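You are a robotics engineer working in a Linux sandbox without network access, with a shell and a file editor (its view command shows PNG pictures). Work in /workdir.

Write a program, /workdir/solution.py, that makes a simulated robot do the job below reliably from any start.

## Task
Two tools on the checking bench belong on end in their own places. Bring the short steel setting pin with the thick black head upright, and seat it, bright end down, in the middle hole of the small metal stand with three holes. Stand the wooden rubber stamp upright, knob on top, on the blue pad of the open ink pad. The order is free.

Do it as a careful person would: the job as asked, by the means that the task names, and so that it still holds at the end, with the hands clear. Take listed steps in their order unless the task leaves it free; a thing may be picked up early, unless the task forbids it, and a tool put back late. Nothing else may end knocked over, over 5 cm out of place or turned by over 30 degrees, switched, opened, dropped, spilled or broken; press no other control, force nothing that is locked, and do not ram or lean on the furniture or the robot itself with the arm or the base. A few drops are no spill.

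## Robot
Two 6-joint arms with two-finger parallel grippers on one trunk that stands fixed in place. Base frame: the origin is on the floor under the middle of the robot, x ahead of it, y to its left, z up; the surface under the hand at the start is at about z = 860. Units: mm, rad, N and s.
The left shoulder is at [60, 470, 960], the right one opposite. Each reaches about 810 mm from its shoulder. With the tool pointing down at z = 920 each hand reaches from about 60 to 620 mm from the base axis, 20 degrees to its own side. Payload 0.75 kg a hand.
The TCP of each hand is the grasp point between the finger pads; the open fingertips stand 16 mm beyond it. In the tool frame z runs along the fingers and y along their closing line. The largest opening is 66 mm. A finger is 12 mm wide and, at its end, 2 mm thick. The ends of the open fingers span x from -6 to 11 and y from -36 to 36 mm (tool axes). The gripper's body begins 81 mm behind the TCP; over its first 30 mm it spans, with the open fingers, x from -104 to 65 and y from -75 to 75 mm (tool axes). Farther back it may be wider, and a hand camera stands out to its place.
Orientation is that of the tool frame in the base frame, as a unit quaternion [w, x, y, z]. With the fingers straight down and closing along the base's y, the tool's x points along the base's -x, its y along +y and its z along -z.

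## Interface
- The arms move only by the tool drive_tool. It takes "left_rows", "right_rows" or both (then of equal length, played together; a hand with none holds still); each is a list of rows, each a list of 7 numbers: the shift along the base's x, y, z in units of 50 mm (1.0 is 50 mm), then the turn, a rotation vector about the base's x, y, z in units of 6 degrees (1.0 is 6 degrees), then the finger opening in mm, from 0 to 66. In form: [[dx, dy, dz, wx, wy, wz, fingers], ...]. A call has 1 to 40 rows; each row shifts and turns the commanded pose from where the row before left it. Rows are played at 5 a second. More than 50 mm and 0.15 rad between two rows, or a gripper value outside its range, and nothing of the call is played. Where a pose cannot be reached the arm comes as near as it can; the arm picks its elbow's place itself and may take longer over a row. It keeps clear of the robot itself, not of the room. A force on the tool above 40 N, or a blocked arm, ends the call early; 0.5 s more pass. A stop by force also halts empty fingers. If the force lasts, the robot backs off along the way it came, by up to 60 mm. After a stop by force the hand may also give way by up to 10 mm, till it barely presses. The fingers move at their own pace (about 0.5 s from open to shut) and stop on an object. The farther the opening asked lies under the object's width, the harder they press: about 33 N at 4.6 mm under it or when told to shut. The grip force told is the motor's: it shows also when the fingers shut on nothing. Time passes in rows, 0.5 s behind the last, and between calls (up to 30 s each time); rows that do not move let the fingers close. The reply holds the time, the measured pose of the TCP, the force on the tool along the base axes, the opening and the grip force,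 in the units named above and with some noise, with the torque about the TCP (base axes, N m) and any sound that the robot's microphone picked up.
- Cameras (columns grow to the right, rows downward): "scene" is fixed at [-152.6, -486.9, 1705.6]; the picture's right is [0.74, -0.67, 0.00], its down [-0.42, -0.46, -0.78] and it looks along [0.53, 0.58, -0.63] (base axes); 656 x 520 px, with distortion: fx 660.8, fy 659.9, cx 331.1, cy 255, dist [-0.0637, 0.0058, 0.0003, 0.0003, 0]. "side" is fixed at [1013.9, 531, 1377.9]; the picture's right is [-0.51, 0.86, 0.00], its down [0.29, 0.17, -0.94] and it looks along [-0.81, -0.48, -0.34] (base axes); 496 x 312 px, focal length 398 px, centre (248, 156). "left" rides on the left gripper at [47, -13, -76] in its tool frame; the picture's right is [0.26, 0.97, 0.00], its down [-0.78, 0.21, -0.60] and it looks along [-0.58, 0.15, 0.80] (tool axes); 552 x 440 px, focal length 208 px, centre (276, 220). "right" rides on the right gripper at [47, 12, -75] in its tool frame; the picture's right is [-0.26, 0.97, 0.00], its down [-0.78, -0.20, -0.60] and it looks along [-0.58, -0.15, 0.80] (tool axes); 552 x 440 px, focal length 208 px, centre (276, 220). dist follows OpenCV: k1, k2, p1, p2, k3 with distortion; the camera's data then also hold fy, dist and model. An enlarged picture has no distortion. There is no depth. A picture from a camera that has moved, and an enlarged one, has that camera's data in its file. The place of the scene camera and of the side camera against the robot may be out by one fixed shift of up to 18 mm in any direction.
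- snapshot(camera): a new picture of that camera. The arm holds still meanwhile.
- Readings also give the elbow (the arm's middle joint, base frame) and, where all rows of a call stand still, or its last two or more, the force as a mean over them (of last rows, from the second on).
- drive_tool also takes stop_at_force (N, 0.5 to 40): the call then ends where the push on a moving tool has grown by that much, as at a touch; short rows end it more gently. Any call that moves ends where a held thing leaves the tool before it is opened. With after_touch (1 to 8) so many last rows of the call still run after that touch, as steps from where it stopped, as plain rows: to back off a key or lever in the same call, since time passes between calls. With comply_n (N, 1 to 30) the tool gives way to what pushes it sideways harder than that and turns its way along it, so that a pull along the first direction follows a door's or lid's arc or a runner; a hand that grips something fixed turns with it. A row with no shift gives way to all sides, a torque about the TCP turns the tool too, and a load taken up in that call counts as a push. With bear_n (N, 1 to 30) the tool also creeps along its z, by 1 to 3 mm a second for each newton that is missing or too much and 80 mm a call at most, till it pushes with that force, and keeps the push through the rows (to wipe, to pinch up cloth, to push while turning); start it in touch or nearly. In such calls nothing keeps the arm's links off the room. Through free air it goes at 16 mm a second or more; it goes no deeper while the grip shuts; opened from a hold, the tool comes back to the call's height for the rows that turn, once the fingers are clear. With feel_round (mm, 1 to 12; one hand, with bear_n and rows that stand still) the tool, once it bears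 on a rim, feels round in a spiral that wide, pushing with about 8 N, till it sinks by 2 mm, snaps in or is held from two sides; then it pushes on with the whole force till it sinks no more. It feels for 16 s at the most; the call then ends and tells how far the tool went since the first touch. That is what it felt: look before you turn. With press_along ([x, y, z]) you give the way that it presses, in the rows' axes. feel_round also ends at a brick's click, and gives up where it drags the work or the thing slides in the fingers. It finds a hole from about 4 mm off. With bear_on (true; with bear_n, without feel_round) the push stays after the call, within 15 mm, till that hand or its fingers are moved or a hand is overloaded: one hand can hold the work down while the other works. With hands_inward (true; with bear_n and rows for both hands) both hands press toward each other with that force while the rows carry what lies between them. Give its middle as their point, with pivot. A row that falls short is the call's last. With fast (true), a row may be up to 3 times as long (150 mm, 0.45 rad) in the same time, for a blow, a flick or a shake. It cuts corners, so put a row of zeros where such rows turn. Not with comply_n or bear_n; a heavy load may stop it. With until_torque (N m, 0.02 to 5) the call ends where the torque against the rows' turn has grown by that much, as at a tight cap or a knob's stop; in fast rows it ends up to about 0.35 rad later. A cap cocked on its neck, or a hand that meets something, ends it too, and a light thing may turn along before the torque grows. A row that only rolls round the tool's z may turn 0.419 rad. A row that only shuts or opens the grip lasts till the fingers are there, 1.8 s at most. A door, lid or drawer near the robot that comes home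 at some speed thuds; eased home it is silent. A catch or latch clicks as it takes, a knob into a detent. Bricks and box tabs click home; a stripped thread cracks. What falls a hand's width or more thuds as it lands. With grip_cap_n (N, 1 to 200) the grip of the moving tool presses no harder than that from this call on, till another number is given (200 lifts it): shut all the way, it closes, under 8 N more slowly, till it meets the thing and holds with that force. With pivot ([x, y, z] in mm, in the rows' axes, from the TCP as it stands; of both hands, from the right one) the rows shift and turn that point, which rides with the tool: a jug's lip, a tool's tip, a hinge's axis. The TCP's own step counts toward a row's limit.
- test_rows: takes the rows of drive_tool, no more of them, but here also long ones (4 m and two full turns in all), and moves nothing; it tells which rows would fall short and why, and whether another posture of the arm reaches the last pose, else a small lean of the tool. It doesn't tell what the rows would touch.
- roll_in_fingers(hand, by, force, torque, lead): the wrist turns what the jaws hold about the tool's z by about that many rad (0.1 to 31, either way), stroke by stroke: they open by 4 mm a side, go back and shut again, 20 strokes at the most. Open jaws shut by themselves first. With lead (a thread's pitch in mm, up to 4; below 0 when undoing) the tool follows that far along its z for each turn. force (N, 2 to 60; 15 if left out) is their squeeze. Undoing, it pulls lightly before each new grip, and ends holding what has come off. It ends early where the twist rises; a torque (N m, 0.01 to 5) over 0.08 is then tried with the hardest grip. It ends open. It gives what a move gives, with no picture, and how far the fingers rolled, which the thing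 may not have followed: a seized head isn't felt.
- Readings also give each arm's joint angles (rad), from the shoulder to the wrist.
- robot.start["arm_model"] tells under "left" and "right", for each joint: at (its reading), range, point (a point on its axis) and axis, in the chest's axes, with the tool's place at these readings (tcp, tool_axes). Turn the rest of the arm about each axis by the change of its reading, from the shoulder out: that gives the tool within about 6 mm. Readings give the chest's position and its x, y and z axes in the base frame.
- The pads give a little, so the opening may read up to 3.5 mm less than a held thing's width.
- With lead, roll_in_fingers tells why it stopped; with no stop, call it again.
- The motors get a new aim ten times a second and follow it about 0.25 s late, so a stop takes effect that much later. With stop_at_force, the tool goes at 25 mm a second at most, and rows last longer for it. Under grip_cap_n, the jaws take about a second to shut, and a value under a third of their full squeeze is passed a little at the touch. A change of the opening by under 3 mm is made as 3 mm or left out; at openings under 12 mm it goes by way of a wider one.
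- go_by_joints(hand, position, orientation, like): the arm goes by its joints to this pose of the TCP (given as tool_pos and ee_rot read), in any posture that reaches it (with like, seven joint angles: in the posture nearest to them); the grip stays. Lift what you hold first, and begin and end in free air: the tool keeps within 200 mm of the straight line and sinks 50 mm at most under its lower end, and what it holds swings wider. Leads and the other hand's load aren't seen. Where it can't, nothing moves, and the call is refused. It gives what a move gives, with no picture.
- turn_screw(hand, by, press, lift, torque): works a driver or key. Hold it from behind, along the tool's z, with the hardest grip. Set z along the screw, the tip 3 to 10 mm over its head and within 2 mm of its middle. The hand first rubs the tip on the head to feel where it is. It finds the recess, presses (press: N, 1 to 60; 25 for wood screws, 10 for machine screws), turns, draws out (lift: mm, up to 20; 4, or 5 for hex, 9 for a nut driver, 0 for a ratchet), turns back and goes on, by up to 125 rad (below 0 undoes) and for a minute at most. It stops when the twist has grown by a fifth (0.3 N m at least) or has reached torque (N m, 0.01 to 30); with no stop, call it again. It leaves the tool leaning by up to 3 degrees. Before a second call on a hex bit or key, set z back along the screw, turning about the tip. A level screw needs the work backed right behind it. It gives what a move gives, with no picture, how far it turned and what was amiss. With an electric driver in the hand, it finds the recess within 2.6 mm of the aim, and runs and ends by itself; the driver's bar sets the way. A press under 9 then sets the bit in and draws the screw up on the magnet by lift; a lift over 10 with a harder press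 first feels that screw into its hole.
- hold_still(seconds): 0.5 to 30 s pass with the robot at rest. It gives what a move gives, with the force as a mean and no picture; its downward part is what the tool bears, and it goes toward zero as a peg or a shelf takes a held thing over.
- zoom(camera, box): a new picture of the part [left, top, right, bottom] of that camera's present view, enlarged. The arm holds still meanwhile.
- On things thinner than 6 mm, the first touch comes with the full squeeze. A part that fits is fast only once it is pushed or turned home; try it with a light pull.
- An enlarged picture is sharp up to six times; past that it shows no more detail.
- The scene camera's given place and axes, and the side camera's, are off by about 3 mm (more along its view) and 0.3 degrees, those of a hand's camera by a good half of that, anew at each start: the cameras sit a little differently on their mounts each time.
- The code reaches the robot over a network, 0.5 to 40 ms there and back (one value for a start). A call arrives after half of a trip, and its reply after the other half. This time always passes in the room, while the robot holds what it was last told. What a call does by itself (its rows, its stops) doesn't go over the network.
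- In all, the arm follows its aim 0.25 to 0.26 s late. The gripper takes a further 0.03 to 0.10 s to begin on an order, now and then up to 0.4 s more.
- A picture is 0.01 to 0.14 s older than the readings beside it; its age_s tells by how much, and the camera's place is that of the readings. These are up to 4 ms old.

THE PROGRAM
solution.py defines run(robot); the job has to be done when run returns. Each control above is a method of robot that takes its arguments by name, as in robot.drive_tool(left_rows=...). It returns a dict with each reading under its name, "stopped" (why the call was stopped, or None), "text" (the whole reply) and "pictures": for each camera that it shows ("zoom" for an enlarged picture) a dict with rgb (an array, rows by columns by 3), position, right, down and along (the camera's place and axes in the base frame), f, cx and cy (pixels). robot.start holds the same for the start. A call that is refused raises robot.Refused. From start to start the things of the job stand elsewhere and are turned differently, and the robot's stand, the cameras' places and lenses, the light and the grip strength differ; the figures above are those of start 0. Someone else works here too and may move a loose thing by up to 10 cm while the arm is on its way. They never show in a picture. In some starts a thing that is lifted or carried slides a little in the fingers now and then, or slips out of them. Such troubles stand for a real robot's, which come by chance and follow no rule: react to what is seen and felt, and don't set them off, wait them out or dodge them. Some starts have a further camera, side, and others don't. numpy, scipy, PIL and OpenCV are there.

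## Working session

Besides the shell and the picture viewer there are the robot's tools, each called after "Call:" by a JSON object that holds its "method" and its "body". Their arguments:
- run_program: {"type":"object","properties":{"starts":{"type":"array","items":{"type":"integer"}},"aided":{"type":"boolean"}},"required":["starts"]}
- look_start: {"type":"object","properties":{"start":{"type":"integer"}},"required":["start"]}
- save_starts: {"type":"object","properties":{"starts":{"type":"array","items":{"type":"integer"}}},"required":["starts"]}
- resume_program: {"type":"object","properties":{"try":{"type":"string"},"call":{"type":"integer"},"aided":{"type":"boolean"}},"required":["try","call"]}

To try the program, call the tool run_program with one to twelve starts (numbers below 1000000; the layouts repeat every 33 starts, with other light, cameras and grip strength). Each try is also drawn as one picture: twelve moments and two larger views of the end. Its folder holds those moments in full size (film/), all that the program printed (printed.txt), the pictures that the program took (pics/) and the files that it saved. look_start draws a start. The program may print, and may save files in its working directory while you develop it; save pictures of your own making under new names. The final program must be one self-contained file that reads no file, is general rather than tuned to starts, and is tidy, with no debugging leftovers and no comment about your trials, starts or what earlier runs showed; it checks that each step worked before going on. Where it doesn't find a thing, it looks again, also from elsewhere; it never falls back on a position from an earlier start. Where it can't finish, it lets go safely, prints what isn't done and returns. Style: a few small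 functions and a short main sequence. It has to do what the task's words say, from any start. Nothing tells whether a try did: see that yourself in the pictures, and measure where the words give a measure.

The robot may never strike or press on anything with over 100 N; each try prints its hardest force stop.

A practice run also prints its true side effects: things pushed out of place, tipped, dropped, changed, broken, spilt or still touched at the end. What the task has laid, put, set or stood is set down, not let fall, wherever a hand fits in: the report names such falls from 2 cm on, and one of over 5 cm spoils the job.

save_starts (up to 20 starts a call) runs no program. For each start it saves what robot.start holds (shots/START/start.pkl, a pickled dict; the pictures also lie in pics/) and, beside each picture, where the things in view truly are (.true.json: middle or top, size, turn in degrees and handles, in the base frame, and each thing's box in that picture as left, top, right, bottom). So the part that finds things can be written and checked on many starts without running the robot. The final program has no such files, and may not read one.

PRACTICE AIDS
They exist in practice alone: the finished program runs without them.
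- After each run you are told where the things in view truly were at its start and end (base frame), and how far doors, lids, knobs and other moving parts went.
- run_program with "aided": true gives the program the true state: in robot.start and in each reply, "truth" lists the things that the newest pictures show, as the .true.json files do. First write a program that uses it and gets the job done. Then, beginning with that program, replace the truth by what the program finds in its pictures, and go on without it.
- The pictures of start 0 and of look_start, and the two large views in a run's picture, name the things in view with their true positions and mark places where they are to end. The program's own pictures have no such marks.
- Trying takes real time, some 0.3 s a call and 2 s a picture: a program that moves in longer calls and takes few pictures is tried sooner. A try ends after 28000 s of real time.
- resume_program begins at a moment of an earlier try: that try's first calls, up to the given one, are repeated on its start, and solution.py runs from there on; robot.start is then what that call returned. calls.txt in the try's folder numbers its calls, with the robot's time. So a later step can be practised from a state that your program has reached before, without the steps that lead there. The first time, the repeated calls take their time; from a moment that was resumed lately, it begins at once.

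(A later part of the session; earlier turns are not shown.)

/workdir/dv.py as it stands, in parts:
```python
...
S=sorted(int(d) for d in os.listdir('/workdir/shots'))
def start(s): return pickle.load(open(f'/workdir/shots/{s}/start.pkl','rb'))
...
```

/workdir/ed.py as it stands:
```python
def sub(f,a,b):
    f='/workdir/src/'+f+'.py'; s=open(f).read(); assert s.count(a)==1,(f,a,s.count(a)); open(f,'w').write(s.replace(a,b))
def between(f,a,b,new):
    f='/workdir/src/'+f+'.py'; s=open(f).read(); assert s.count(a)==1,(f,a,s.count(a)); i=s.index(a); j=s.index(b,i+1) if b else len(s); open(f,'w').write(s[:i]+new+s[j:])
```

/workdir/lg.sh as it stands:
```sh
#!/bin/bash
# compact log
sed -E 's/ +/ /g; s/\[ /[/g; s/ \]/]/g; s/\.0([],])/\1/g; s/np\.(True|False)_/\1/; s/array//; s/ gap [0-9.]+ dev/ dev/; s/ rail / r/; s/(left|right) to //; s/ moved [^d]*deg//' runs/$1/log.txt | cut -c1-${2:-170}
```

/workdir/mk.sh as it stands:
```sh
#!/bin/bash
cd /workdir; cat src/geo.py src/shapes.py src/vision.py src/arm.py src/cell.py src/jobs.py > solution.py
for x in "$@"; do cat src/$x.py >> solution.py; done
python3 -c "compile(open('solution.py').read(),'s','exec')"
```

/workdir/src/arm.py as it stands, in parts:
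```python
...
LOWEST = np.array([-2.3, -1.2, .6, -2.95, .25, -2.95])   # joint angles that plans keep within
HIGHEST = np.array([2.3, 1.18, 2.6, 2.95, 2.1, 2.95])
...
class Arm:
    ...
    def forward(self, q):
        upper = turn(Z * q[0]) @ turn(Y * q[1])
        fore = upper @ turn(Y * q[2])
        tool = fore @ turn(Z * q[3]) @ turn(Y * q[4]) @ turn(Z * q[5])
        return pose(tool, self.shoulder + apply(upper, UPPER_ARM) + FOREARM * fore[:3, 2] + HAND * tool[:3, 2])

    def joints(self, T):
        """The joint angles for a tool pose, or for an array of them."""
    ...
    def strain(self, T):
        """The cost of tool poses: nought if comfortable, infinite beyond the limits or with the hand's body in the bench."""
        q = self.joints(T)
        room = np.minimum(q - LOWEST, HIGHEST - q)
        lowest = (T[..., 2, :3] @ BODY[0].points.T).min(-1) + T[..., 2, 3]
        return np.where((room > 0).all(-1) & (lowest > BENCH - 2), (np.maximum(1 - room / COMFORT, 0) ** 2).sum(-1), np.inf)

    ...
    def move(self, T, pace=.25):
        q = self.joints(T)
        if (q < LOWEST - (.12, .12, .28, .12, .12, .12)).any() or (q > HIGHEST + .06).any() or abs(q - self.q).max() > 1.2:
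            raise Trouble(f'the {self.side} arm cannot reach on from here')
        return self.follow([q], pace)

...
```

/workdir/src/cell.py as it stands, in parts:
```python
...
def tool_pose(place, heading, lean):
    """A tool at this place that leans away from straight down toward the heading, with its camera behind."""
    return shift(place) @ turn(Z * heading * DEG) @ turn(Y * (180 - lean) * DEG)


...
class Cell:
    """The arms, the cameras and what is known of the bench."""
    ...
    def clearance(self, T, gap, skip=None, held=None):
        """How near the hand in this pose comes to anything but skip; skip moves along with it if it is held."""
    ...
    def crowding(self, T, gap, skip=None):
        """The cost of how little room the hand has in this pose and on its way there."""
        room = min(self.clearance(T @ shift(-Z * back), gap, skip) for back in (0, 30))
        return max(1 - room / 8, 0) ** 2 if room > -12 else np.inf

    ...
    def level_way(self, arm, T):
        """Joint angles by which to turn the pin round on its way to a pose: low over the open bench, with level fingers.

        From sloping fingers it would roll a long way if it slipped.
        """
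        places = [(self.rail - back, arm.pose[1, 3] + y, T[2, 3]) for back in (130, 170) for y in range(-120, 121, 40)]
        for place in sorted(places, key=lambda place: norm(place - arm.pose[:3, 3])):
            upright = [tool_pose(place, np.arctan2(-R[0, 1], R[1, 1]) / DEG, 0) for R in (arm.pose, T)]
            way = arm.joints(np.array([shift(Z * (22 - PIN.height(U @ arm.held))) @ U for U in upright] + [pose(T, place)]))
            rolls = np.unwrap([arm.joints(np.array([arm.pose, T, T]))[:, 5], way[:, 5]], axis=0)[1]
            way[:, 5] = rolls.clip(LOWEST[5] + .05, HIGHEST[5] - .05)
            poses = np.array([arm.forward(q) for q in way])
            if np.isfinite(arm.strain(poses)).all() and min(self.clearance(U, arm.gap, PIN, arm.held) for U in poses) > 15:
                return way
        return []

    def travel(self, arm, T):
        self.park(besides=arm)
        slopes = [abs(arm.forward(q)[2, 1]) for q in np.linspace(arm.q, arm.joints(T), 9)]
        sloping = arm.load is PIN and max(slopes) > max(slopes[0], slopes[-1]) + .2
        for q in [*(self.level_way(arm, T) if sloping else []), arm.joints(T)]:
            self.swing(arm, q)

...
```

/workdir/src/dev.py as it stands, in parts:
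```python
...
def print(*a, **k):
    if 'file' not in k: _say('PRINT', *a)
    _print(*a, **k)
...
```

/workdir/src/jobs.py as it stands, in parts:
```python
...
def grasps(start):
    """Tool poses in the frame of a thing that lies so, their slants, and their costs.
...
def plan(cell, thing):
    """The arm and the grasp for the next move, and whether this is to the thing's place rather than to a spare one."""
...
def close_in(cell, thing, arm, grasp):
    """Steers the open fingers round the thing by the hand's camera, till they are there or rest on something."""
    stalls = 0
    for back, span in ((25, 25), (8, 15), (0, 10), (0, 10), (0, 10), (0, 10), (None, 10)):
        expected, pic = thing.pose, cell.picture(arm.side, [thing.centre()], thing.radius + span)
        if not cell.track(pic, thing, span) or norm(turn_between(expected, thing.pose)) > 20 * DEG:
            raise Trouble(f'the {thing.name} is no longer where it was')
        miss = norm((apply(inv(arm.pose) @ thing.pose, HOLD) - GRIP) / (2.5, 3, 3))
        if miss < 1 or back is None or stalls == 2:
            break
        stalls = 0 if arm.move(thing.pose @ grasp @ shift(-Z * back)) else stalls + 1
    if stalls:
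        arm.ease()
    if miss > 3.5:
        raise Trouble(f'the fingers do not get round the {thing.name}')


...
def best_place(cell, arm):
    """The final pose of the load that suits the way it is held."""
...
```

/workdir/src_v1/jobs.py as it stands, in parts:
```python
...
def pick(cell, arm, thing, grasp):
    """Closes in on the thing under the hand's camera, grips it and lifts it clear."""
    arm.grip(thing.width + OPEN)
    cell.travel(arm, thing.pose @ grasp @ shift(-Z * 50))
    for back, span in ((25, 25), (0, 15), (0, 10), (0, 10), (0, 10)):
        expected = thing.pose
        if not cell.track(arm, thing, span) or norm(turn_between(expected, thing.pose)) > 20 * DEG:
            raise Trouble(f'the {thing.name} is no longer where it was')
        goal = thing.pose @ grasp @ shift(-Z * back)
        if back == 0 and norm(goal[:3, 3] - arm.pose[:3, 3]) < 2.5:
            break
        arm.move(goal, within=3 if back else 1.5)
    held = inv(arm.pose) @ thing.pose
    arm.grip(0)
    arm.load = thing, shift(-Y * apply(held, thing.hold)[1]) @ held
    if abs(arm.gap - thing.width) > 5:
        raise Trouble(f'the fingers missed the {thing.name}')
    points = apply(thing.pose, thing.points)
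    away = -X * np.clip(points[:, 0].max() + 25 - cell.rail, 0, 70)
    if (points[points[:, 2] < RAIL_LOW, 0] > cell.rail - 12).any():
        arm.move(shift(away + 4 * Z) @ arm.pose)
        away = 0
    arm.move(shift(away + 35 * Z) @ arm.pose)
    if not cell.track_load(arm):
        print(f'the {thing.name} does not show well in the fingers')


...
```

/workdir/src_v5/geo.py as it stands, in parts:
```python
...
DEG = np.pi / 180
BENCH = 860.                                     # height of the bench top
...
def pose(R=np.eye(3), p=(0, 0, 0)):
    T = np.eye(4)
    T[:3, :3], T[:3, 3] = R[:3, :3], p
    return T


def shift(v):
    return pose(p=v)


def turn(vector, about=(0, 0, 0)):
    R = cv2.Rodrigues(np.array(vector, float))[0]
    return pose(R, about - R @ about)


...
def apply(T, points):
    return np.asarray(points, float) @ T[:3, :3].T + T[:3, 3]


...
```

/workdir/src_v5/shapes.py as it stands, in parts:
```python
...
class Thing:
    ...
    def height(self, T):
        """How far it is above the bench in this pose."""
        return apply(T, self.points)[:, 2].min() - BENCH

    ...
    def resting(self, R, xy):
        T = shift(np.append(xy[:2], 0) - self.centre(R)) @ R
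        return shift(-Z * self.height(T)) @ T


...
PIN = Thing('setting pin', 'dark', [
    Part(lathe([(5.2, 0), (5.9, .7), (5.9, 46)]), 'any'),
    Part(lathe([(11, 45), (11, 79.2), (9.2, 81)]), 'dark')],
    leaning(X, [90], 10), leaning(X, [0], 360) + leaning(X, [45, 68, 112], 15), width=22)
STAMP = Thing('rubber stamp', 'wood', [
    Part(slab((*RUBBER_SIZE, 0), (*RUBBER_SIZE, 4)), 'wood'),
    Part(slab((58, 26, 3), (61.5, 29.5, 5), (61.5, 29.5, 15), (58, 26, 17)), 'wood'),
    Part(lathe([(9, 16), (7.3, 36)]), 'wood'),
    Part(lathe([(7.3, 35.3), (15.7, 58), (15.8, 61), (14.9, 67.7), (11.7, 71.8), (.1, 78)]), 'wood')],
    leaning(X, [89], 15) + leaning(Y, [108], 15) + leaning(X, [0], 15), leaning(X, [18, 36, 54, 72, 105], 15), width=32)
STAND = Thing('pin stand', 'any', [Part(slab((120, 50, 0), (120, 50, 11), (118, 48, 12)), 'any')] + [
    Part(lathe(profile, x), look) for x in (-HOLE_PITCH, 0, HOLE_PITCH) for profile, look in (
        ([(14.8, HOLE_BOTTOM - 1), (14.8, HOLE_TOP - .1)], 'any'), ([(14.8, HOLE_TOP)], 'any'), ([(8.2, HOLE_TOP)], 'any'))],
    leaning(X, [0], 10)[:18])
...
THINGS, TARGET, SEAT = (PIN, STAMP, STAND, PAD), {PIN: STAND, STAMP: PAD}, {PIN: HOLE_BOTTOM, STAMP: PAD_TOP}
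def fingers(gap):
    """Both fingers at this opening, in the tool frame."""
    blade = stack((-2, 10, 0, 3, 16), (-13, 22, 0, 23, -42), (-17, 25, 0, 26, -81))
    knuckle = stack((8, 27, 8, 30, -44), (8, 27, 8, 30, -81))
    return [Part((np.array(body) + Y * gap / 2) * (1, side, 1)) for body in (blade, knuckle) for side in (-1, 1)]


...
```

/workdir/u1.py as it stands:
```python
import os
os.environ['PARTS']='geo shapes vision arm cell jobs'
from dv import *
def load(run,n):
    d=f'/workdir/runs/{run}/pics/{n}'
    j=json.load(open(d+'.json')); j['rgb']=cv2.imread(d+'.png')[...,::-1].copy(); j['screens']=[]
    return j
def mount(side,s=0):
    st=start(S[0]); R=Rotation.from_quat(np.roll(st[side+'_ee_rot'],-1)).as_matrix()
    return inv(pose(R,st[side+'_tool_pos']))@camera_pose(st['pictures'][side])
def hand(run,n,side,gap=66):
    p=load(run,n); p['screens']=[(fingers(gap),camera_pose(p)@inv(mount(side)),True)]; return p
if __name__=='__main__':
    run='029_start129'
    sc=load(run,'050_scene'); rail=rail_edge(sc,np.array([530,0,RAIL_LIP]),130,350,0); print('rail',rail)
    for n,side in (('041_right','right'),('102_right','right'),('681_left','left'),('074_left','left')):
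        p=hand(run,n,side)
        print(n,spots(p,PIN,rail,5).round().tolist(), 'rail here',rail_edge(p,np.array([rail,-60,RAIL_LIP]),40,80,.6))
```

```bash
cd /workdir; cat src/shapes.py; cat ed.py
```

```text
# ---------------------------------------------------------------- shapes

def lathe(profile, x=0):
    """The corners of a round body with these (radius, height) rings."""
    a = np.arange(28) * 2 * np.pi / 28
    return [(x + r * np.cos(b), r * np.sin(b), z) for r, z in profile for b in a]


def stack(*layers):
    """The corners of a body with these rectangular (x from, x to, y from, y to, z) layers."""
    return [(x, y, z) for x0, x1, y0, y1, z in layers for x in (x0, x1) for y in (y0, y1)]


def slab(*layers):
    return stack(*[(-length / 2, length / 2, -width / 2, width / 2, z) for length, width, z in layers])


class Part:
    """A convex body or a flat patch; look names the shade in which its outline shows."""

    def __init__(self, points, look=None):
        self.points, self.look = np.array(points, float), look
        solid = np.ptp(self.points[:, 2]) > 0
        self.planes = np.unique(ConvexHull(self.points).equations.round(4), axis=0) if solid else None

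    def distance(self, points):
        return (points @ self.planes[:, :3].T + self.planes[:, 3]).max(1)

    def hides(self, eye, points, beyond=False):
        """Which lines of sight pass through the part before (or also beyond) their points."""
        if self.planes is None:
            return np.zeros(len(points), bool)
        slope = (points - eye) @ self.planes[:, :3].T + 1e-9
        t = -(self.planes @ np.append(eye, 1) + .15) / slope
        return np.where(slope < 0, t, 0).max(1) < np.where(slope > 0, t, 9 if beyond else 1).min(1)


class Thing:
    """A rigid thing, upright in its own frame with the origin under its foot."""

    def __init__(self, name, shade, parts, rests, leans=(), width=None):
        self.name, self.shade, self.parts = name, shade, parts
        self.rests, self.leans = rests, list(leans)  # how it may lie on the bench, and against something
        self.width = width                           # its thickness where the fingers take it
        self.points = np.vstack([part.points for part in parts])
        self.middle = (self.points.min(0) + self.points.max(0)) / 2
        self.radius = norm(self.points - self.middle, axis=1).max()
        self.hull = Part(self.points[::1 + len(self.points) // 100])
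        self.pose = None

    def centre(self, T=None):
        return apply(self.pose if T is None else T, self.middle)

    def height(self, T):
        """How far it is above the bench in this pose."""
        return apply(T, self.points)[:, 2].min() - BENCH

    def sunk(self, T, eye, drop):
        """The pose moved along the line of sight from the eye till it is lower by drop."""
        ray = self.centre(T) - eye
        return shift(-ray * drop / ray[2]) @ T

    def resting(self, R, xy):
        T = shift(np.append(xy[:2], 0) - self.centre(R)) @ R
        return shift(-Z * self.height(T)) @ T


def leaning(axis, tilts, step):
    return [yaw @ turn(axis * tilt * DEG) for tilt in tilts for yaw in round_of(step)]


HOLE_TOP, HOLE_BOTTOM, HOLE_DEPTH, HOLE_PITCH = 38., 12., 26., 40.
PAD_TOP, PAD_SIZE, RUBBER_SIZE, BLOCK_SIZE = 14., (100, 62), (58, 26), (62, 30)

PIN = Thing('setting pin', 'dark', [
    Part(lathe([(5.2, 0), (5.9, .7), (5.9, 46)]), 'any'),
    Part(lathe([(11, 45), (11, 79.2), (9.2, 81)]), 'dark')],
    leaning(X, [90], 10), leaning(X, [0], 360) + leaning(X, [45, 68, 112], 15), width=22)
STAMP = Thing('rubber stamp', 'wood', [
    Part(slab((*RUBBER_SIZE, 0), (*RUBBER_SIZE, 4)), 'wood'),
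    Part(slab((58, 26, 3), (61.5, 29.5, 5), (61.5, 29.5, 15), (58, 26, 17)), 'wood'),
    Part(lathe([(9, 16), (7.3, 36)]), 'wood'),
    Part(lathe([(7.3, 35.3), (15.7, 58), (15.8, 61), (14.9, 67.7), (11.7, 71.8), (.1, 78)]), 'wood')],
    leaning(X, [89], 15) + leaning(Y, [108], 15) + leaning(X, [0], 15), leaning(X, [18, 36, 54, 72, 105], 15), width=32)
STAND = Thing('pin stand', 'any', [Part(slab((120, 50, 0), (120, 50, 11), (118, 48, 12)), 'any')] + [
    Part(lathe(profile, x), look) for x in (-HOLE_PITCH, 0, HOLE_PITCH) for profile, look in (
        ([(14.8, HOLE_BOTTOM - 1), (14.8, HOLE_TOP - .1)], 'any'), ([(14.8, HOLE_TOP)], 'any'), ([(8.2, HOLE_TOP)], 'any'))],
    leaning(X, [0], 10)[:18])
PAD = Thing('ink pad', 'blue', [Part(slab((*PAD_SIZE, PAD_TOP)), 'blue'), Part(slab((110, 72, 0), (110, 72, PAD_TOP - 1)))],
            leaning(X, [0], 10)[:18])
THINGS, TARGET, SEAT = (PIN, STAMP, STAND, PAD), {PIN: STAND, STAMP: PAD}, {PIN: HOLE_BOTTOM, STAMP: PAD_TOP}


def fingers(gap):
    """Both fingers at this opening, in the tool frame."""
    blade = stack((-2, 10, 0, 3, 16), (-13, 22, 0, 23, -42), (-17, 25, 0, 26, -81))
    knuckle = stack((8, 27, 8, 30, -44), (8, 27, 8, 30, -81))
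    return [Part((np.array(body) + Y * gap / 2) * (1, side, 1)) for body in (blade, knuckle) for side in (-1, 1)]


BODY = [Part(stack((-108, 70, -80, 80, -77), (-108, 70, -80, 80, -115))), Part(slab((110, 110, -115), (110, 110, -250)))]


def rails(edge):
    """The flat rail with its front at this x, and the box rail behind it."""
    return [Part(stack(*[(edge + x0, edge + x1, -700, 700, z) for z in heights]))
            for x0, x1, heights in ((0, 100, (RAIL_LOW, RAIL_TOP)), (128, 216, (RAIL_LOW, BENCH + 104)))]

def sub(f,a,b):
    f='/workdir/src/'+f+'.py'; s=open(f).read(); assert s.count(a)==1,(f,a,s.count(a)); open(f,'w').write(s.replace(a,b))
def between(f,a,b,new):
    f='/workdir/src/'+f+'.py'; s=open(f).read(); assert s.count(a)==1,(f,a,s.count(a)); i=s.index(a); j=s.index(b,i+1) if b else len(s); open(f,'w').write(s[:i]+new+s[j:])
```

```bash
cd /workdir; export OMP_NUM_THREADS=1; cat > u6.py <<'E'
from u1 import *
class R: start=start(S[0])
c=Cell(R); c.rail=526
PIN.pose=PIN.resting(PIN.rests[0],np.array([400,-100.]))
poses,slant,costs=grasps(PIN.pose)
for P,s,k in zip(poses,slant,costs):
    if s in (55,62,30,0,-30,90,70,80) and k<2.5 and (PIN.pose@P)[2,2]<-.3:
        T=PIN.pose@P
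        print(s,'cost %.2f slope %.2f'%(k,T[2,1]),'tips %.1f'%(min(apply(T,p.points)[:,2].min() for p in fingers(52))-BENCH),'crowd %.2f'%c.crowding(T,52,PIN))
print()
for R0 in (STAMP.rests[0],STAMP.rests[24]):
  STAMP.pose=STAMP.resting(R0,np.array([400,100.]))
  poses,slant,costs=grasps(STAMP.pose)
  for P,s,k in zip(poses,slant,costs):
    if s in (0,15,30,55,90) and k<1.5 and (STAMP.pose@P)[2,2]<.1:
        T=STAMP.pose@P
        print(s,'cost %.2f slope %.2f'%(k,T[2,1]),'tips %.1f'%(min(apply(T,p.points)[:,2].min() for p in fingers(62))-BENCH),'crowd %.2f'%c.crowding(T,62,STAMP))
E
python3 u6.py
```

```text
30 cost 1.04 slope -0.26 tips -2.2 crowd inf
30 cost 0.30 slope -0.00 tips 5.1 crowd inf
30 cost 1.04 slope 0.26 tips -2.2 crowd inf
55 cost 1.29 slope -0.26 tips -5.0 crowd 2.63
55 cost 0.55 slope -0.00 tips 2.2 crowd 0.52
55 cost 1.29 slope 0.26 tips -5.0 crowd 2.63
62 cost 1.36 slope -0.26 tips -5.5 crowd 2.84
62 cost 0.62 slope -0.00 tips 1.7 crowd 0.62
62 cost 1.36 slope 0.26 tips -5.5 crowd 2.84
70 cost 1.44 slope -0.26 tips -5.9 crowd 3.02
70 cost 0.70 slope -0.00 tips 1.3 crowd 0.71
70 cost 1.44 slope 0.26 tips -5.9 crowd 3.02
80 cost 1.54 slope -0.26 tips -6.2 crowd 3.14
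80 cost 0.80 slope -0.00 tips 1.0 crowd 0.77
80 cost 1.54 slope 0.26 tips -6.2 crowd 3.14
90 cost 1.64 slope -0.26 tips -6.2 crowd 3.14
90 cost 0.90 slope -0.00 tips 1.0 crowd 0.77
90 cost 1.64 slope 0.26 tips -6.2 crowd 3.14
-30 cost 1.54 slope 0.26 tips -10.5 crowd inf
-30 cost 0.80 slope 0.00 tips -3.5 crowd 4.51
-30 cost 1.54 slope -0.26 tips -10.5 crowd inf

0 cost 0.74 slope 0.26 tips -26.2 crowd inf
0 cost 0.00 slope 0.00 tips -11.3 crowd inf
0 cost 0.74 slope -0.26 tips -26.2 crowd inf
0 cost 0.74 slope -0.26 tips -12.9 crowd inf
0 cost 0.00 slope -0.00 tips 1.3 crowd inf
0 cost 0.74 slope 0.26 tips -12.9 crowd inf
15 cost 0.89 slope -0.26 tips 3.4 crowd inf
15 cost 0.15 slope -0.00 tips 12.1 crowd inf
15 cost 0.89 slope 0.26 tips 3.4 crowd inf
30 cost 1.04 slope -0.26 tips 1.2 crowd inf
30 cost 0.30 slope -0.00 tips 9.8 crowd inf
30 cost 1.04 slope 0.26 tips 1.2 crowd inf
55 cost 1.29 slope -0.26 tips -1.6 crowd 1.43
55 cost 0.55 slope -0.00 tips 6.9 crowd 0.02
55 cost 1.29 slope 0.26 tips -1.6 crowd 1.43
90 cost 0.90 slope -0.00 tips 5.6 crowd 0.09
15 cost 0.15 slope 0.00 tips -4.3 crowd inf
15 cost 0.82 slope 0.25 tips -18.5 crowd inf
15 cost 0.82 slope -0.25 tips -18.5 crowd inf
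30 cost 0.30 slope 0.00 tips 13.2 crowd inf
30 cost 0.97 slope 0.25 tips 0.7 crowd inf
30 cost 0.97 slope -0.25 tips 0.7 crowd inf
55 cost 0.55 slope 0.00 tips 9.4 crowd inf
55 cost 1.22 slope 0.25 tips 1.3 crowd inf
55 cost 1.22 slope -0.25 tips 1.3 crowd inf
90 cost 0.90 slope 0.00 tips 6.4 crowd 0.04
```

```bash
cd /workdir; export OMP_NUM_THREADS=1; python3 - <<'E'
from ed import *
between('cell','        places = [(self.rail - back','    def travel','''        ways = []
        for place in product((self.rail - 130, self.rail - 170), arm.pose[1, 3] + np.arange(-160, 161, 40), [T[2, 3]]):
            upright = [tool_pose(place, np.arctan2(-R[0, 1], R[1, 1]) / DEG, 0) for R in (arm.pose, T)]
            way = arm.joints(np.array([shift(Z * (22 - PIN.height(U @ arm.held))) @ U for U in upright] + [pose(T, place)]))
            rolls = np.unwrap([arm.joints(np.array([arm.pose, T, T]))[:, 5], way[:, 5]], axis=0)[1]
            way[:, 5] = rolls.clip(LOWEST[5] + .05, HIGHEST[5] - .05)
            poses = np.array([arm.forward(q) for q in way])
            if min(self.clearance(U, arm.gap, PIN, arm.held) for U in poses) > 15:
                ways.append((arm.strain(poses).sum() + norm(place - arm.pose[:3, 3]) / 300, way))
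        cost, way = min(ways, key=first, default=(np.inf, []))
        return way if cost < np.inf else []

''')
sub('jobs','''        stalls = 0 if arm.move(thing.pose @ grasp @ shift(-Z * back)) else stalls + 1
''','''        goal = thing.pose @ grasp @ shift(-Z * back)
        tips = min(apply(goal, part.points)[:, 2].min() for part in fingers(arm.gap))
        too_deep = max(BENCH + thing.height(thing.pose) - 1 - tips, 0)  # a fingertip would press on what the thing lies on
        stalls = 0 if arm.move(shift(Z * too_deep) @ goal) else stalls + 1
''')
E
cat > u7.py <<'E'
from u1 import *
import time
class R: start=start(S[0])
c=Cell(R)
rng=np.random.default_rng(0)
n=0
for trial in range(60):
    c.rail=rng.uniform(505,570)
    for t in THINGS: t.pose=None
    STAND.pose=STAND.resting(turn(Z*np.pi/2),np.array([c.rail-rng.uniform(80,100),rng.uniform(-280,-150)]))
    PIN.pose=PIN.resting(PIN.rests[rng.integers(36)],np.array([c.rail-rng.uniform(90,230),rng.uniform(-100,50)]))
    try: arm,grasp,direct=plan(c,PIN)
    except Trouble as e: print(e); continue
    if not direct: print('spare'); continue
    T0=shift(Z*35)@PIN.pose@grasp; arm.pose=T0; arm.q=arm.joints(T0); arm.load=PIN; arm.held=inv(grasp); arm.gap=21; PIN.pose=T0@arm.held
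    T=shift(Z*43)@best_place(c,arm)@inv(arm.held)
    t0=time.time(); w=c.level_way(arm,T); dt=time.time()-t0
    sl=lambda W:max(abs(np.arcsin(arm.forward(q)[2,1])/DEG) for q in W)
    st=np.array([arm.q,*w,arm.joints(T)]); W=np.linspace(st[:-1],st[1:],12,axis=1).reshape(-1,6)
    print(arm.side[0],len(w),'direct %2.0f level %2.0f'%(sl(np.linspace(st[0],st[-1],16)),sl(W)),'from',T0[:2,3].round(),'at',arm.forward(st[1])[:2,3].round(),'rail %.0f'%c.rail,'elbow',st[:,2].round(2),'q5',st[:,4].round(1),'%.2fs'%dt)
    arm.load=arm.held=None
E
python3 u7.py
```

```text
r 3 direct 13 level  6 from [350.  15.] at [376. -65.] rail 546 elbow [1.31 1.13 1.13 1.44 2.05] q5 [1.  1.4 1.4 1.3 0.9] 0.25s
r 3 direct 23 level  6 from [324.  -1.] at [374. -41.] rail 544 elbow [1.63 1.   1.   1.54 2.04] q5 [0.7 1.5 1.5 1.1 0.7] 0.21s
r 3 direct 47 level  5 from [367.  29.] at [335. -11.] rail 505 elbow [1.08 0.97 0.97 1.19 2.19] q5 [1.2 1.5 1.5 1.5 0.9] 0.21s
r 3 direct 46 level  6 from [423. -77.] at [410. -77.] rail 540 elbow [1.42 1.04 1.04 1.43 1.93] q5 [1.  1.4 1.4 1.2 1. ] 0.22s
r 3 direct 47 level  5 from [296.  47.] at [379. -33.] rail 549 elbow [1.11 0.92 0.92 1.25 1.84] q5 [1.2 1.5 1.5 1.4 1. ] 0.16s
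spare
spare
spare
spare
r 3 direct 47 level 15 from [442. -33.] at [386. -73.] rail 556 elbow [0.87 1.15 1.15 1.5  1.73] q5 [1.4 1.4 1.4 1.3 1.1] 0.15s
r 3 direct 46 level  6 from [396. -31.] at [385. -71.] rail 515 elbow [1.12 1.13 1.13 1.45 1.83] q5 [1.3 1.4 1.4 1.3 1.1] 0.14s
spare
spare
r 3 direct  4 level  7 from [395. -26.] at [364. -26.] rail 534 elbow [1.12 0.97 0.97 1.28 1.99] q5 [1.3 1.5 1.5 1.4 1.1] 0.19s
r 3 direct 44 level  7 from [390. -32.] at [400. -72.] rail 570 elbow [1.61 1.07 1.07 1.64 2.01] q5 [0.6 1.4 1.4 1.  0.7] 0.21s
r 3 direct 46 level  5 from [343.  40.] at [386. -40.] rail 556 elbow [1.07 0.94 0.94 1.28 1.75] q5 [1.2 1.5 1.5 1.3 1. ] 0.20s
l 3 direct 45 level 10 from [400.  41.] at [342.   1.] rail 512 elbow [1.62 0.86 0.86 1.84 0.8 ] q5 [0.6 1.5 1.5 0.3 0.6] 0.15s
r 3 direct 28 level  6 from [335.  12.] at [ 439. -108.] rail 569 elbow [1.63 1.06 1.06 1.51 1.99] q5 [0.5 1.4 1.4 1.2 0.9] 0.13s
r 3 direct 41 level  7 from [324. -78.] at [388. -78.] rail 558 elbow [1.99 1.15 1.15 1.68 2.1 ] q5 [0.4 1.4 1.4 1.  0.6] 0.22s
r 3 direct 46 level  6 from [422.   6.] at [370. -34.] rail 540 elbow [1.19 0.98 0.98 1.52 1.87] q5 [1.  1.5 1.5 1.1 0.8] 0.20s
spare
r 3 direct 13 level  8 from [466. -71.] at [ 435. -111.] rail 565 elbow [1.25 1.11 1.11 1.58 1.71] q5 [1.  1.4 1.4 1.2 1. ] 0.22s
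r 3 direct 46 level  6 from [386.  33.] at [363. -47.] rail 533 elbow [1.   1.09 1.09 1.36 1.92] q5 [1.2 1.4 1.4 1.4 1. ] 0.17s
spare
spare
spare
r 3 direct 47 level 15 from [297. -56.] at [344. -56.] rail 514 elbow [1.88 1.23 1.23 1.7  2.  ] q5 [0.6 1.4 1.4 1.1 0.9] 0.17s
r 3 direct 14 level  8 from [462. -24.] at [389. -64.] rail 559 elbow [0.96 1.09 1.09 1.45 1.94] q5 [1.2 1.4 1.4 1.3 1. ] 0.17s
r 3 direct 45 level  8 from [289. -95.] at [353. -95.] rail 523 elbow [1.94 1.37 1.37 1.81 1.92] q5 [0.8 1.3 1.3 1.  0.8] 0.18s
r 3 direct  9 level  6 from [318.  -1.] at [360. -41.] rail 530 elbow [1.29 1.07 1.07 1.57 2.08] q5 [1.2 1.4 1.4 1.1 0.7] 0.17s
r 3 direct 47 level  7 from [349. -31.] at [355. -31.] rail 525 elbow [0.85 1.04 1.04 1.32 1.81] q5 [1.7 1.4 1.4 1.4 1.1] 0.17s
r 3 direct 42 level  6 from [339.   7.] at [400. -73.] rail 570 elbow [1.61 1.07 1.07 1.43 1.94] q5 [0.6 1.4 1.4 1.3 0.9] 0.18s
r 3 direct 26 level 12 from [330. -84.] at [ 378. -164.] rail 548 elbow [1.88 1.56 1.56 2.08 1.94] q5 [0.6 1.2 1.2 1.  0.8] 0.13s
r 3 direct 46 level  6 from [378. -37.] at [344. -37.] rail 514 elbow [1.33 1.1  1.1  1.34 1.88] q5 [1.1 1.4 1.4 1.4 1.1] 0.14s
r 3 direct 46 level  6 from [378. -17.] at [394. -57.] rail 564 elbow [1.22 1.01 1.01 1.36 1.81] q5 [1.2 1.5 1.5 1.3 1. ] 0.16s
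spare
r 3 direct 45 level  6 from [362. -75.] at [399. -75.] rail 569 elbow [1.73 1.09 1.09 1.44 1.91] q5 [0.8 1.4 1.4 1.3 0.9] 0.18s
spare
r 3 direct 31 level 12 from [ 351. -106.] at [ 423. -186.] rail 553 elbow [1.92 1.46 1.46 2.07 2.11] q5 [0.6 1.3 1.3 0.8 0.7] 0.17s
r 3 direct 15 level  7 from [321.  -7.] at [361. -47.] rail 531 elbow [1.51 1.1  1.1  1.59 2.11] q5 [0.9 1.4 1.4 1.1 0.7] 0.18s
r 3 direct  5 level  6 from [368. -23.] at [394. -63.] rail 564 elbow [1.16 1.04 1.04 1.39 1.98] q5 [1.3 1.5 1.5 1.3 0.8] 0.18s
r 3 direct  8 level  8 from [410. -14.] at [367. -54.] rail 537 elbow [1.09 1.13 1.13 1.43 1.87] q5 [1.2 1.4 1.4 1.4 1.1] 0.17s
r 3 direct 15 level  8 from [386. -74.] at [405. -74.] rail 535 elbow [0.79 1.07 1.07 1.47 1.83] q5 [1.8 1.4 1.4 1.3 1.1] 0.18s
spare
l 3 direct 27 level 19 from [387.  56.] at [427. 216.] rail 557 elbow [1.3  1.54 1.54 2.32 0.55] q5 [1.2 1.2 1.2 0.3 0.6] 0.19s
spare
r 3 direct 16 level  6 from [454. -17.] at [386. -57.] rail 556 elbow [1.2  1.04 1.04 1.38 1.9 ] q5 [0.9 1.4 1.4 1.3 0.9] 0.18s
r 3 direct 45 level  9 from [338. -81.] at [386. -81.] rail 556 elbow [1.86 1.19 1.19 1.75 2.16] q5 [0.6 1.4 1.4 1.  0.7] 0.17s
r 3 direct 46 level  8 from [374. -79.] at [359. -79.] rail 529 elbow [0.88 1.29 1.29 1.57 1.96] q5 [1.8 1.3 1.3 1.3 1.1] 0.18s
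r 3 direct  5 level  6 from [380.   5.] at [383. -75.] rail 553 elbow [0.94 1.15 1.15 1.47 2.03] q5 [1.4 1.4 1.4 1.3 0.9] 0.18s
spare
r 3 direct 27 level  7 from [339. -18.] at [384. -58.] rail 554 elbow [1.7  1.06 1.06 1.6  2.05] q5 [0.6 1.4 1.4 1.  0.7] 0.18s
r 3 direct 43 level  8 from [ 362. -103.] at [354. -23.] rail 524 elbow [1.88 0.99 0.99 1.53 2.14] q5 [0.6 1.5 1.5 1.2 0.8] 0.17s
r 3 direct  2 level  9 from [ 375. -101.] at [ 366. -101.] rail 536 elbow [1.51 1.36 1.36 1.66 1.99] q5 [1.2 1.3 1.3 1.3 1. ] 0.17s
r 3 direct 46 level  8 from [383. -75.] at [396. -75.] rail 566 elbow [0.93 1.11 1.11 1.49 1.75] q5 [1.7 1.4 1.4 1.3 1.1] 0.17s
r 3 direct 40 level  6 from [372.   4.] at [381. -36.] rail 551 elbow [1.57 0.93 0.93 1.5  1.9 ] q5 [0.5 1.5 1.5 1.1 0.8] 0.17s
spare
l 3 direct 38 level 17 from [427. -53.] at [413. 107.] rail 543 elbow [0.67 1.2  1.2  2.08 0.54] q5 [1.3 1.4 1.4 0.3 0.5] 0.17s
spare
r 3 direct 48 level 15 from [370. -67.] at [356. -67.] rail 526 elbow [1.73 1.24 1.24 1.73 2.06] q5 [0.7 1.4 1.4 1.1 0.8] 0.16s
```

```bash
cd /workdir; ./mk.sh dev drop
```

```text
(no output)
```

Call:
{"method": "run_program", "body": {"starts": [117,119,108,129], "aided": true}}

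```text
start 117: the program ran to its end; ended at 212 s after 124 calls; force stops 0; side effects: pin is still touched; picture: runs/038_start117/film.png
truly, at the start (base frame, mm): setting pin middle [484.0, -19.0, 871.0], turned -89.0 degrees; middle pin stand hole top [430.0, -170.0, 872.0], turned -90.0 degrees; rubber stamp middle [492.0, 120.0, 897.0], turned -90.0 degrees; ink pad top [343.0, 241.0, 874.0], turned 29.0 degrees; left battery catch middle [650.0, -508.0, 1077.0], turned to 0.0 degrees (shut 0.0, open 50.0); battery pack middle [650.0, -540.0, 1096.0], turned -90.0 degrees; ink pad middle [325.0, 273.0, 868.0], turned 29.0 degrees; right battery catch middle [650.0, -572.0, 1077.0], turned to 0.0 degrees (shut 0.0, open 50.0); scanner switch middle [614.0, -532.0, 905.0], slid to 0.0 (shut 0.0, open 16.0); scanner tool head middle [649.0, -542.0, 965.0], turned -90.0 degrees; left bench drawer middle [398.0, 447.0, 741.0], slid to 0.0 (shut 0.0, open 360.0); pin stand middle [430.0, -170.0, 879.0], turned -90.0 degrees; right bench drawer middle [398.0, -588.0, 741.0], slid to 0.0 (shut 0.0, open 360.0)
truly, at the end (base frame, mm): setting pin middle [378.0, -122.0, 955.0], turned -177.0 degrees; middle pin stand hole top [430.0, -170.0, 872.0], turned -90.0 degrees; rubber stamp middle [492.0, 120.0, 897.0], turned -90.0 degrees; ink pad top [343.0, 241.0, 874.0], turned 29.0 degrees; pin stand middle [430.0, -170.0, 879.0], turned -90.0 degrees; middle bench drawer middle [398.0, -70.0, 741.0], slid to 0.0 (shut 0.0, open 360.0); spare flat rail middle [562.0, 150.0, 895.0], turned -90.0 degrees; left battery catch middle [650.0, -508.0, 1077.0], turned to 0.0 degrees (shut 0.0, open 50.0); battery pack middle [650.0, -540.0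, 1096.0], turned -90.0 degrees; right battery catch middle [650.0, -572.0, 1077.0], turned to 0.0 degrees (shut 0.0, open 50.0); ink pad middle [325.0, 273.0, 868.0], turned 29.0 degrees; scanner switch middle [614.0, -532.0, 905.0], slid to 0.0 (shut 0.0, open 16.0); spare box rail middle [685.0, 150.0, 924.0], turned -90.0 degrees; scanner tool head middle [649.0, -542.0, 965.0], turned -90.0 degrees; right bench drawer middle [398.0, -588.0, 741.0], slid to 0.0 (shut 0.0, open 360.0)
truly, parts that move: left battery catch turns from 0 (shut) to 50 (open) degrees: 0 at the start, 0 to 0 on the way, 0 at the end; right battery catch turns from 0 (shut) to 50 (open) degrees: 0 at the start, 0 to 0 on the way, 0 at the end; scanner switch slides from 0 (shut) to 16 (open) mm: 0 at the start, 0 to 0 on the way, 0 at the end; left bench drawer slides from 0 (shut) to 360 (open) mm: 0 at the start, 0 to 0 on the way, 0 at the end; right bench drawer slides from 0 (shut) to 360 (open) mm: 0 at the start, 0 to 0 on the way, 0 at the end; middle bench drawer slides from 0 (shut) to 360 (open) mm: 0 at the start, 0 to 0 on the way, 0 at the end
DROP f=0.54 from [381. -71. 935.] tilt 51 slope -2 rail 513.0 -> [  7. -29.] -173.0
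dropped
the setting pin is no longer where it was
the left arm has no way to get there
the left arm has no way to get there
the left arm has no way to get there
the left arm has no way to get there
the left arm has no way to get there
the left arm has no way to get there
the left arm has no way to get there
the left arm has no way to get there
the left arm has no way to get there
the left arm has no way to get there
the left arm has no way to get there
the left arm has no way to get there
the left arm has no way to get there
the left arm has no way to get there
the left arm has no way to get there
the left arm has no way to get there
the left arm has no way to get there
the left arm has no way to get there
the left arm has no way to get there
the left arm has no way to get there
result False

start 119: the program ran to its end; ended at 672 s after 489 calls; force stops 0; side effects: pin on the floor; picture: runs/038_start119/film.png
truly, at the start (base frame, mm): setting pin middle [484.0, -69.0, 871.0], turned -89.0 degrees; middle pin stand hole top [430.0, -220.0, 872.0], turned -90.0 degrees; rubber stamp middle [492.0, 70.0, 897.0], turned -90.0 degrees; ink pad top [357.0, 184.0, 874.0], turned -2.0 degrees; left battery catch middle [650.0, -558.0, 1077.0], turned to 0.0 degrees (shut 0.0, open 50.0); battery pack middle [650.0, -590.0, 1096.0], turned -90.0 degrees; right battery catch middle [650.0, -622.0, 1077.0], turned to 0.0 degrees (shut 0.0, open 50.0); pin stand middle [430.0, -220.0, 879.0], turned -90.0 degrees; ink pad middle [358.0, 220.0, 868.0], turned -2.0 degrees; scanner switch middle [614.0, -582.0, 905.0], slid to 0.0 (shut 0.0, open 16.0); scanner tool head middle [649.0, -592.0, 965.0], turned -90.0 degrees; left bench drawer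 middle [398.0, 397.0, 741.0], slid to 0.0 (shut 0.0, open 360.0)
truly, at the end (base frame, mm): middle pin stand hole top [431.0, -220.0, 872.0], turned -90.0 degrees; rubber stamp middle [492.0, 70.0, 897.0], turned -90.0 degrees; ink pad top [357.0, 184.0, 874.0], turned -2.0 degrees; pin stand middle [431.0, -220.0, 879.0], turned -90.0 degrees; middle bench drawer middle [398.0, -120.0, 741.0], slid to -0.0 (shut 0.0, open 360.0); spare flat rail middle [562.0, 100.0, 895.0], turned -90.0 degrees; ink pad middle [358.0, 220.0, 868.0], turned -2.0 degrees; spare box rail middle [685.0, 100.0, 924.0], turned -90.0 degrees; left bench drawer middle [398.0, 397.0, 741.0], slid to 0.0 (shut 0.0, open 360.0)
truly, parts that move: left battery catch turns from 0 (shut) to 50 (open) degrees: 0 at the start, 0 to 0 on the way, 0 at the end; right battery catch turns from 0 (shut) to 50 (open) degrees: 0 at the start, 0 to 0 on the way, 0 at the end; scanner switch slides from 0 (shut) to 16 (open) mm: 0 at the start, 0 to 0 on the way, 0 at the end; left bench drawer slides from 0 (shut) to 360 (open) mm: 0 at the start, 0 to 0 on the way, 0 at the end; middle bench drawer slides from 0 (shut) to 360 (open) mm: 0 at the start, 0 to 0 on the way, -0 at the end
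the right arm stopped short: stopped in row 6 (right hand): the held thing left the tool; the commanded pose is now the measured one
the right arm stopped short: stopped in row 7 (right hand): the held thing left the tool; the commanded pose is now the measured one
the right arm stopped short: stopped in row 5 (right hand): the held thing left the tool; the commanded pose is now the measured one
the right arm stopped short: stopped in row 1 (right hand): the held thing left the tool; the commanded pose is now the measured one
DROP f=0.54 from [ 386. -107.  913.] tilt 57 slope -1 rail 525.0 -> [-48. -78.] 149.0
dropped
DROP f=0.75 from [ 421. -213.  954.] tilt 4 slope -2 rail 525.0 -> [-54.  24.] 109.0
dropped
the right arm stopped short: stopped in row 1 (right hand): the held thing left the tool; the commanded pose is now the measured one
cannot see the setting pin
 line 1033, in do_job
    if guarded(attempt, cell, thing, failures > 1):
       ~~~~~~~^^^^^^^^^^^^^^^^^^^^^^^^^^^^^^^^^^^^
  File "solution.py", line 1022, in guarded
    return step(cell, *arguments)
  File "solution.py", line 1006, in attempt
    if confirmed(cell, cell.inspect(thing).side, thing):
                       ~~~~~~~~~~~~^^^^^^^
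  File "solution.py", line 606, in inspect
    self.find(thing)
    ~~~~~~~~~^^^^^^^
  File "solution.py", line 1164, in _find
    if _NOW[1] > 420: raise SystemError('too long')
                      ^^^^^^^^^^^^^^^^^^^^^^^^^^^^^
SystemError: too long

start 108: the program ran to its end; ended at 302 s after 215 calls; force stops 1, the hardest at 40 N; side effects: none; picture: runs/038_start108/film.png
truly, at the start (base frame, mm): setting pin middle [534.0, -69.0, 871.0], turned -89.0 degrees; middle pin stand hole top [480.0, -220.0, 872.0], turned -90.0 degrees; rubber stamp middle [524.0, 51.0, 899.0], turned 171.0 degrees; ink pad top [526.0, 133.0, 874.0], turned 75.0 degrees; pin stand middle [480.0, -220.0, 879.0], turned -90.0 degrees; left bench drawer middle [448.0, 397.0, 741.0], slid to 0.0 (shut 0.0, open 360.0)
truly, at the end (base frame, mm): setting pin middle [485.0, -219.0, 912.0], turned -4.0 degrees; middle pin stand hole top [484.0, -219.0, 872.0], turned -86.0 degrees; rubber stamp middle [524.0, 51.0, 899.0], turned 171.0 degrees; ink pad top [526.0, 133.0, 874.0], turned 75.0 degrees; pin stand middle [484.0, -219.0, 879.0], turned -86.0 degrees; middle bench drawer middle [448.0, -120.0, 741.0], slid to 0.0 (shut 0.0, open 360.0); ink pad middle [491.0, 142.0, 868.0], turned 75.0 degrees; spare flat rail middle [612.0, 100.0, 895.0], turned -90.0 degrees; left bench drawer middle [448.0, 397.0, 741.0], slid to 0.0 (shut 0.0, open 360.0)
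truly, parts that move: left bench drawer slides from 0 (shut) to 360 (open) mm: 0 at the start, 0 to 0 on the way, 0 at the end; middle bench drawer slides from 0 (shut) to 360 (open) mm: 0 at the start, 0 to 0 on the way, 0 at the end; left battery catch turns from 0 (shut) to 50 (open) degrees: 0 at the start, 0 to 0 on the way, 0 at the end; scanner switch slides from 0 (shut) to 16 (open) mm: 0 at the start, 0 to 0 on the way, 0 at the end; right bench drawer slides from 0 (shut) to 360 (open) mm: 0 at the start, 0 to 0 on the way, 0 at the end
DROP f=0.54 from [ 433. -121.  950.] tilt 52 slope -2 rail 566.0 -> [  3. -32.] 179.0
dropped
the fingers do not get round the setting pin
DROP f=0.75 from [ 410. -273.  945.] tilt 18 slope -8 rail 566.0 -> [-10.   3.] 88.0
dropped
DROP f=0.34 from [ 444. -312.  944.] tilt 18 slope -7 rail 566.0 -> [-45.  -5.] 86.0
dropped
the right arm stopped short: stopped in row 3 (right hand): the force on the tool passed its limit at 40 N (the readings are from after the stop); the commanded pose is now the measured one
result True

start 129: the program ran to its end; ended at 589 s after 394 calls; force stops 0; side effects: none; picture: runs/038_start129/film.png
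truly, at the start (base frame, mm): setting pin middle [484.0, -69.0, 871.0], turned -89.0 degrees; middle pin stand hole top [430.0, -220.0, 872.0], turned -90.0 degrees; rubber stamp middle [485.0, 77.0, 895.0], turned -72.0 degrees; ink pad top [522.0, 168.0, 874.0], turned -167.0 degrees; pin stand middle [430.0, -220.0, 879.0], turned -90.0 degrees; left bench drawer middle [398.0, 397.0, 741.0], slid to 0.0 (shut 0.0, open 360.0)
truly, at the end (base frame, mm): setting pin middle [432.0, -221.0, 912.0], turned -26.0 degrees; middle pin stand hole top [430.0, -220.0, 872.0], turned -90.0 degrees; rubber stamp middle [485.0, 77.0, 895.0], turned -72.0 degrees; ink pad top [522.0, 168.0, 874.0], turned -167.0 degrees; pin stand middle [430.0, -220.0, 879.0], turned -90.0 degrees; spare flat rail middle [562.0, 100.0, 895.0], turned -90.0 degrees; ink pad middle [530.0, 133.0, 868.0], turned -167.0 degrees; left bench drawer middle [398.0, 397.0, 741.0], slid to 0.0 (shut 0.0, open 360.0)
truly, parts that move: left bench drawer slides from 0 (shut) to 360 (open) mm: 0 at the start, 0 to 0 on the way, 0 at the end; middle bench drawer slides from 0 (shut) to 360 (open) mm: 0 at the start, 0 to 0 on the way, 0 at the end; left battery catch turns from 0 (shut) to 50 (open) degrees: 0 at the start, 0 to 0 on the way, 0 at the end; scanner switch slides from 0 (shut) to 16 (open) mm: 0 at the start, 0 to 0 on the way, 0 at the end
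the right arm stopped short: stopped in row 7 (right hand): the held thing left the tool; the commanded pose is now the measured one
DROP f=0.54 from [382. -66. 907.] tilt 57 slope -1 rail 522.0 -> [ -8. -44.] 163.0
dropped
the fingers do not get round the setting pin
the right arm stopped short: stopped in row 12 (right hand): the held thing left the tool; the commanded pose is now the measured one
DROP f=0.75 from [ 359.  -65. 1000.] tilt 6 slope 6 rail 522.0 -> [121. -33.] 133.0
dropped
DROP f=0.34 from [ 413. -101.  897.] tilt 81 slope 1 rail 526.0 -> [ 30. -16.] 60.0
dropped
the right arm stopped short: stopped in row 14 (right hand): the held thing left the tool; the commanded pose is now the measured one
the right arm stopped short: stopped in row 7 (right hand): the held thing left the tool; the commanded pose is now the measured one
the right arm stopped short: stopped in row 6 (right hand): the held thing left the tool; the commanded pose is now the measured one
the setting pin is no longer where it was
the setting pin is no longer where it was
the setting pin is no longer where it was
the setting pin is no longer where it was
the right arm stopped short: stopped in row 7 (right hand): the held thing left the tool; the commanded pose is now the measured one
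result True
```

```bash
cd /workdir; ./lg.sh 038_start119 170 | grep -E "LEVEL|STOPPED|DROP|HELD|PLAN|grip .* 0 ->|right_tool_pos|TOUCH" | cut -c1-150 | head -90
```

```text
[9 9.3] PLAN right 55 direct True
[22 29.4] grip right 0 -> 21.2
[24 33.2] STOPPED stopped in row 6 (right hand): the held thing left the tool; the commanded pose is now the measured one | t: 33.2
right_tool_pos: [436.3, -59.8, 906.9]
[25 34.3] grip right 0 -> 0.0
[31 45.9] PLAN right 55 direct True
[44 66.3] grip right 0 -> 21.2
[45 68.8] STOPPED stopped in row 7 (right hand): the held thing left the tool; the commanded pose is now the measured one | t: 68.8
right_tool_pos: [437.3, -76.9, 914.1]
[46 69.9] grip right 0 -> 0.0
[52 81.5] PLAN right 55 direct True
[65 102.2] grip right 0 -> 21.2
[67 104.2] HELD True [-3.4 -0.6 4.3] axis [-82. -1. -57.] gap 21.2
[67 104.2] LEVEL 3
[68 107.1] STOPPED stopped in row 5 (right hand): the held thing left the tool; the commanded pose is now the measured one | t: 107.1
right_tool_pos: [438.2, -80.6, 934.4]
[69 108.2] grip right 0 -> 0.0
[80 120.2] PLAN right 55 direct True
[93 145.9] grip right 0 -> 21.2
[95 147.8] HELD True [-7.2 1.6 2.5] axis [-77. 3. -63.] gap 22.0
[95 147.8] LEVEL 3
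[96 150] STOPPED stopped in row 1 (right hand): the held thing left the tool; the commanded pose is now the measured one | t: 150.0
right_tool_pos: [444.3, -104.8, 914.1]
[97 151.2] grip right 0 -> 0.0
[103 162.9] PLAN right 55 direct True
[116 184.7] grip right 0 -> 21.2
[119 188.2] HELD True [-3. -0.7 5.5] axis [-82. -1. -58.] gap 21.2
[119 188.2] LEVEL 3
[124 201.7] grip right 0 -> 0.0
[129 211.3] PRINT DROP f=0.54 from [386. -107. 913.] tilt 57 slope -1 r525.0 -> [-48. -78.] 149.0
[136 219.2] PLAN right 62 direct True
[150 235.6] grip right 0 -> 21.2
[152 237.5] HELD True [-1.4 -0.1 7.1] axis [-88. 2. -48.] gap 21.2
[152 237.5] LEVEL 3
[158 253.6] grip right 0 -> 0.0
[161 258.9] PRINT DROP f=0.75 from [421. -213. 954.] tilt 4 slope -2 r525.0 -> [-54. 24.] 109.0
[171 267.6] PLAN right 55 direct True
[186 290.7] grip right 0 -> 21.2
[188 292.6] HELD True [8.4 -0.8 8.6] axis [-81. 3. -59.] gap 22.3
[189 294.1] STOPPED stopped in row 1 (right hand): the held thing left the tool; the commanded pose is now the measured one | t: 294.1
right_tool_pos: [360.6, -188.2, 947.4]
[190 295.2] grip right 0 -> 0.0
```

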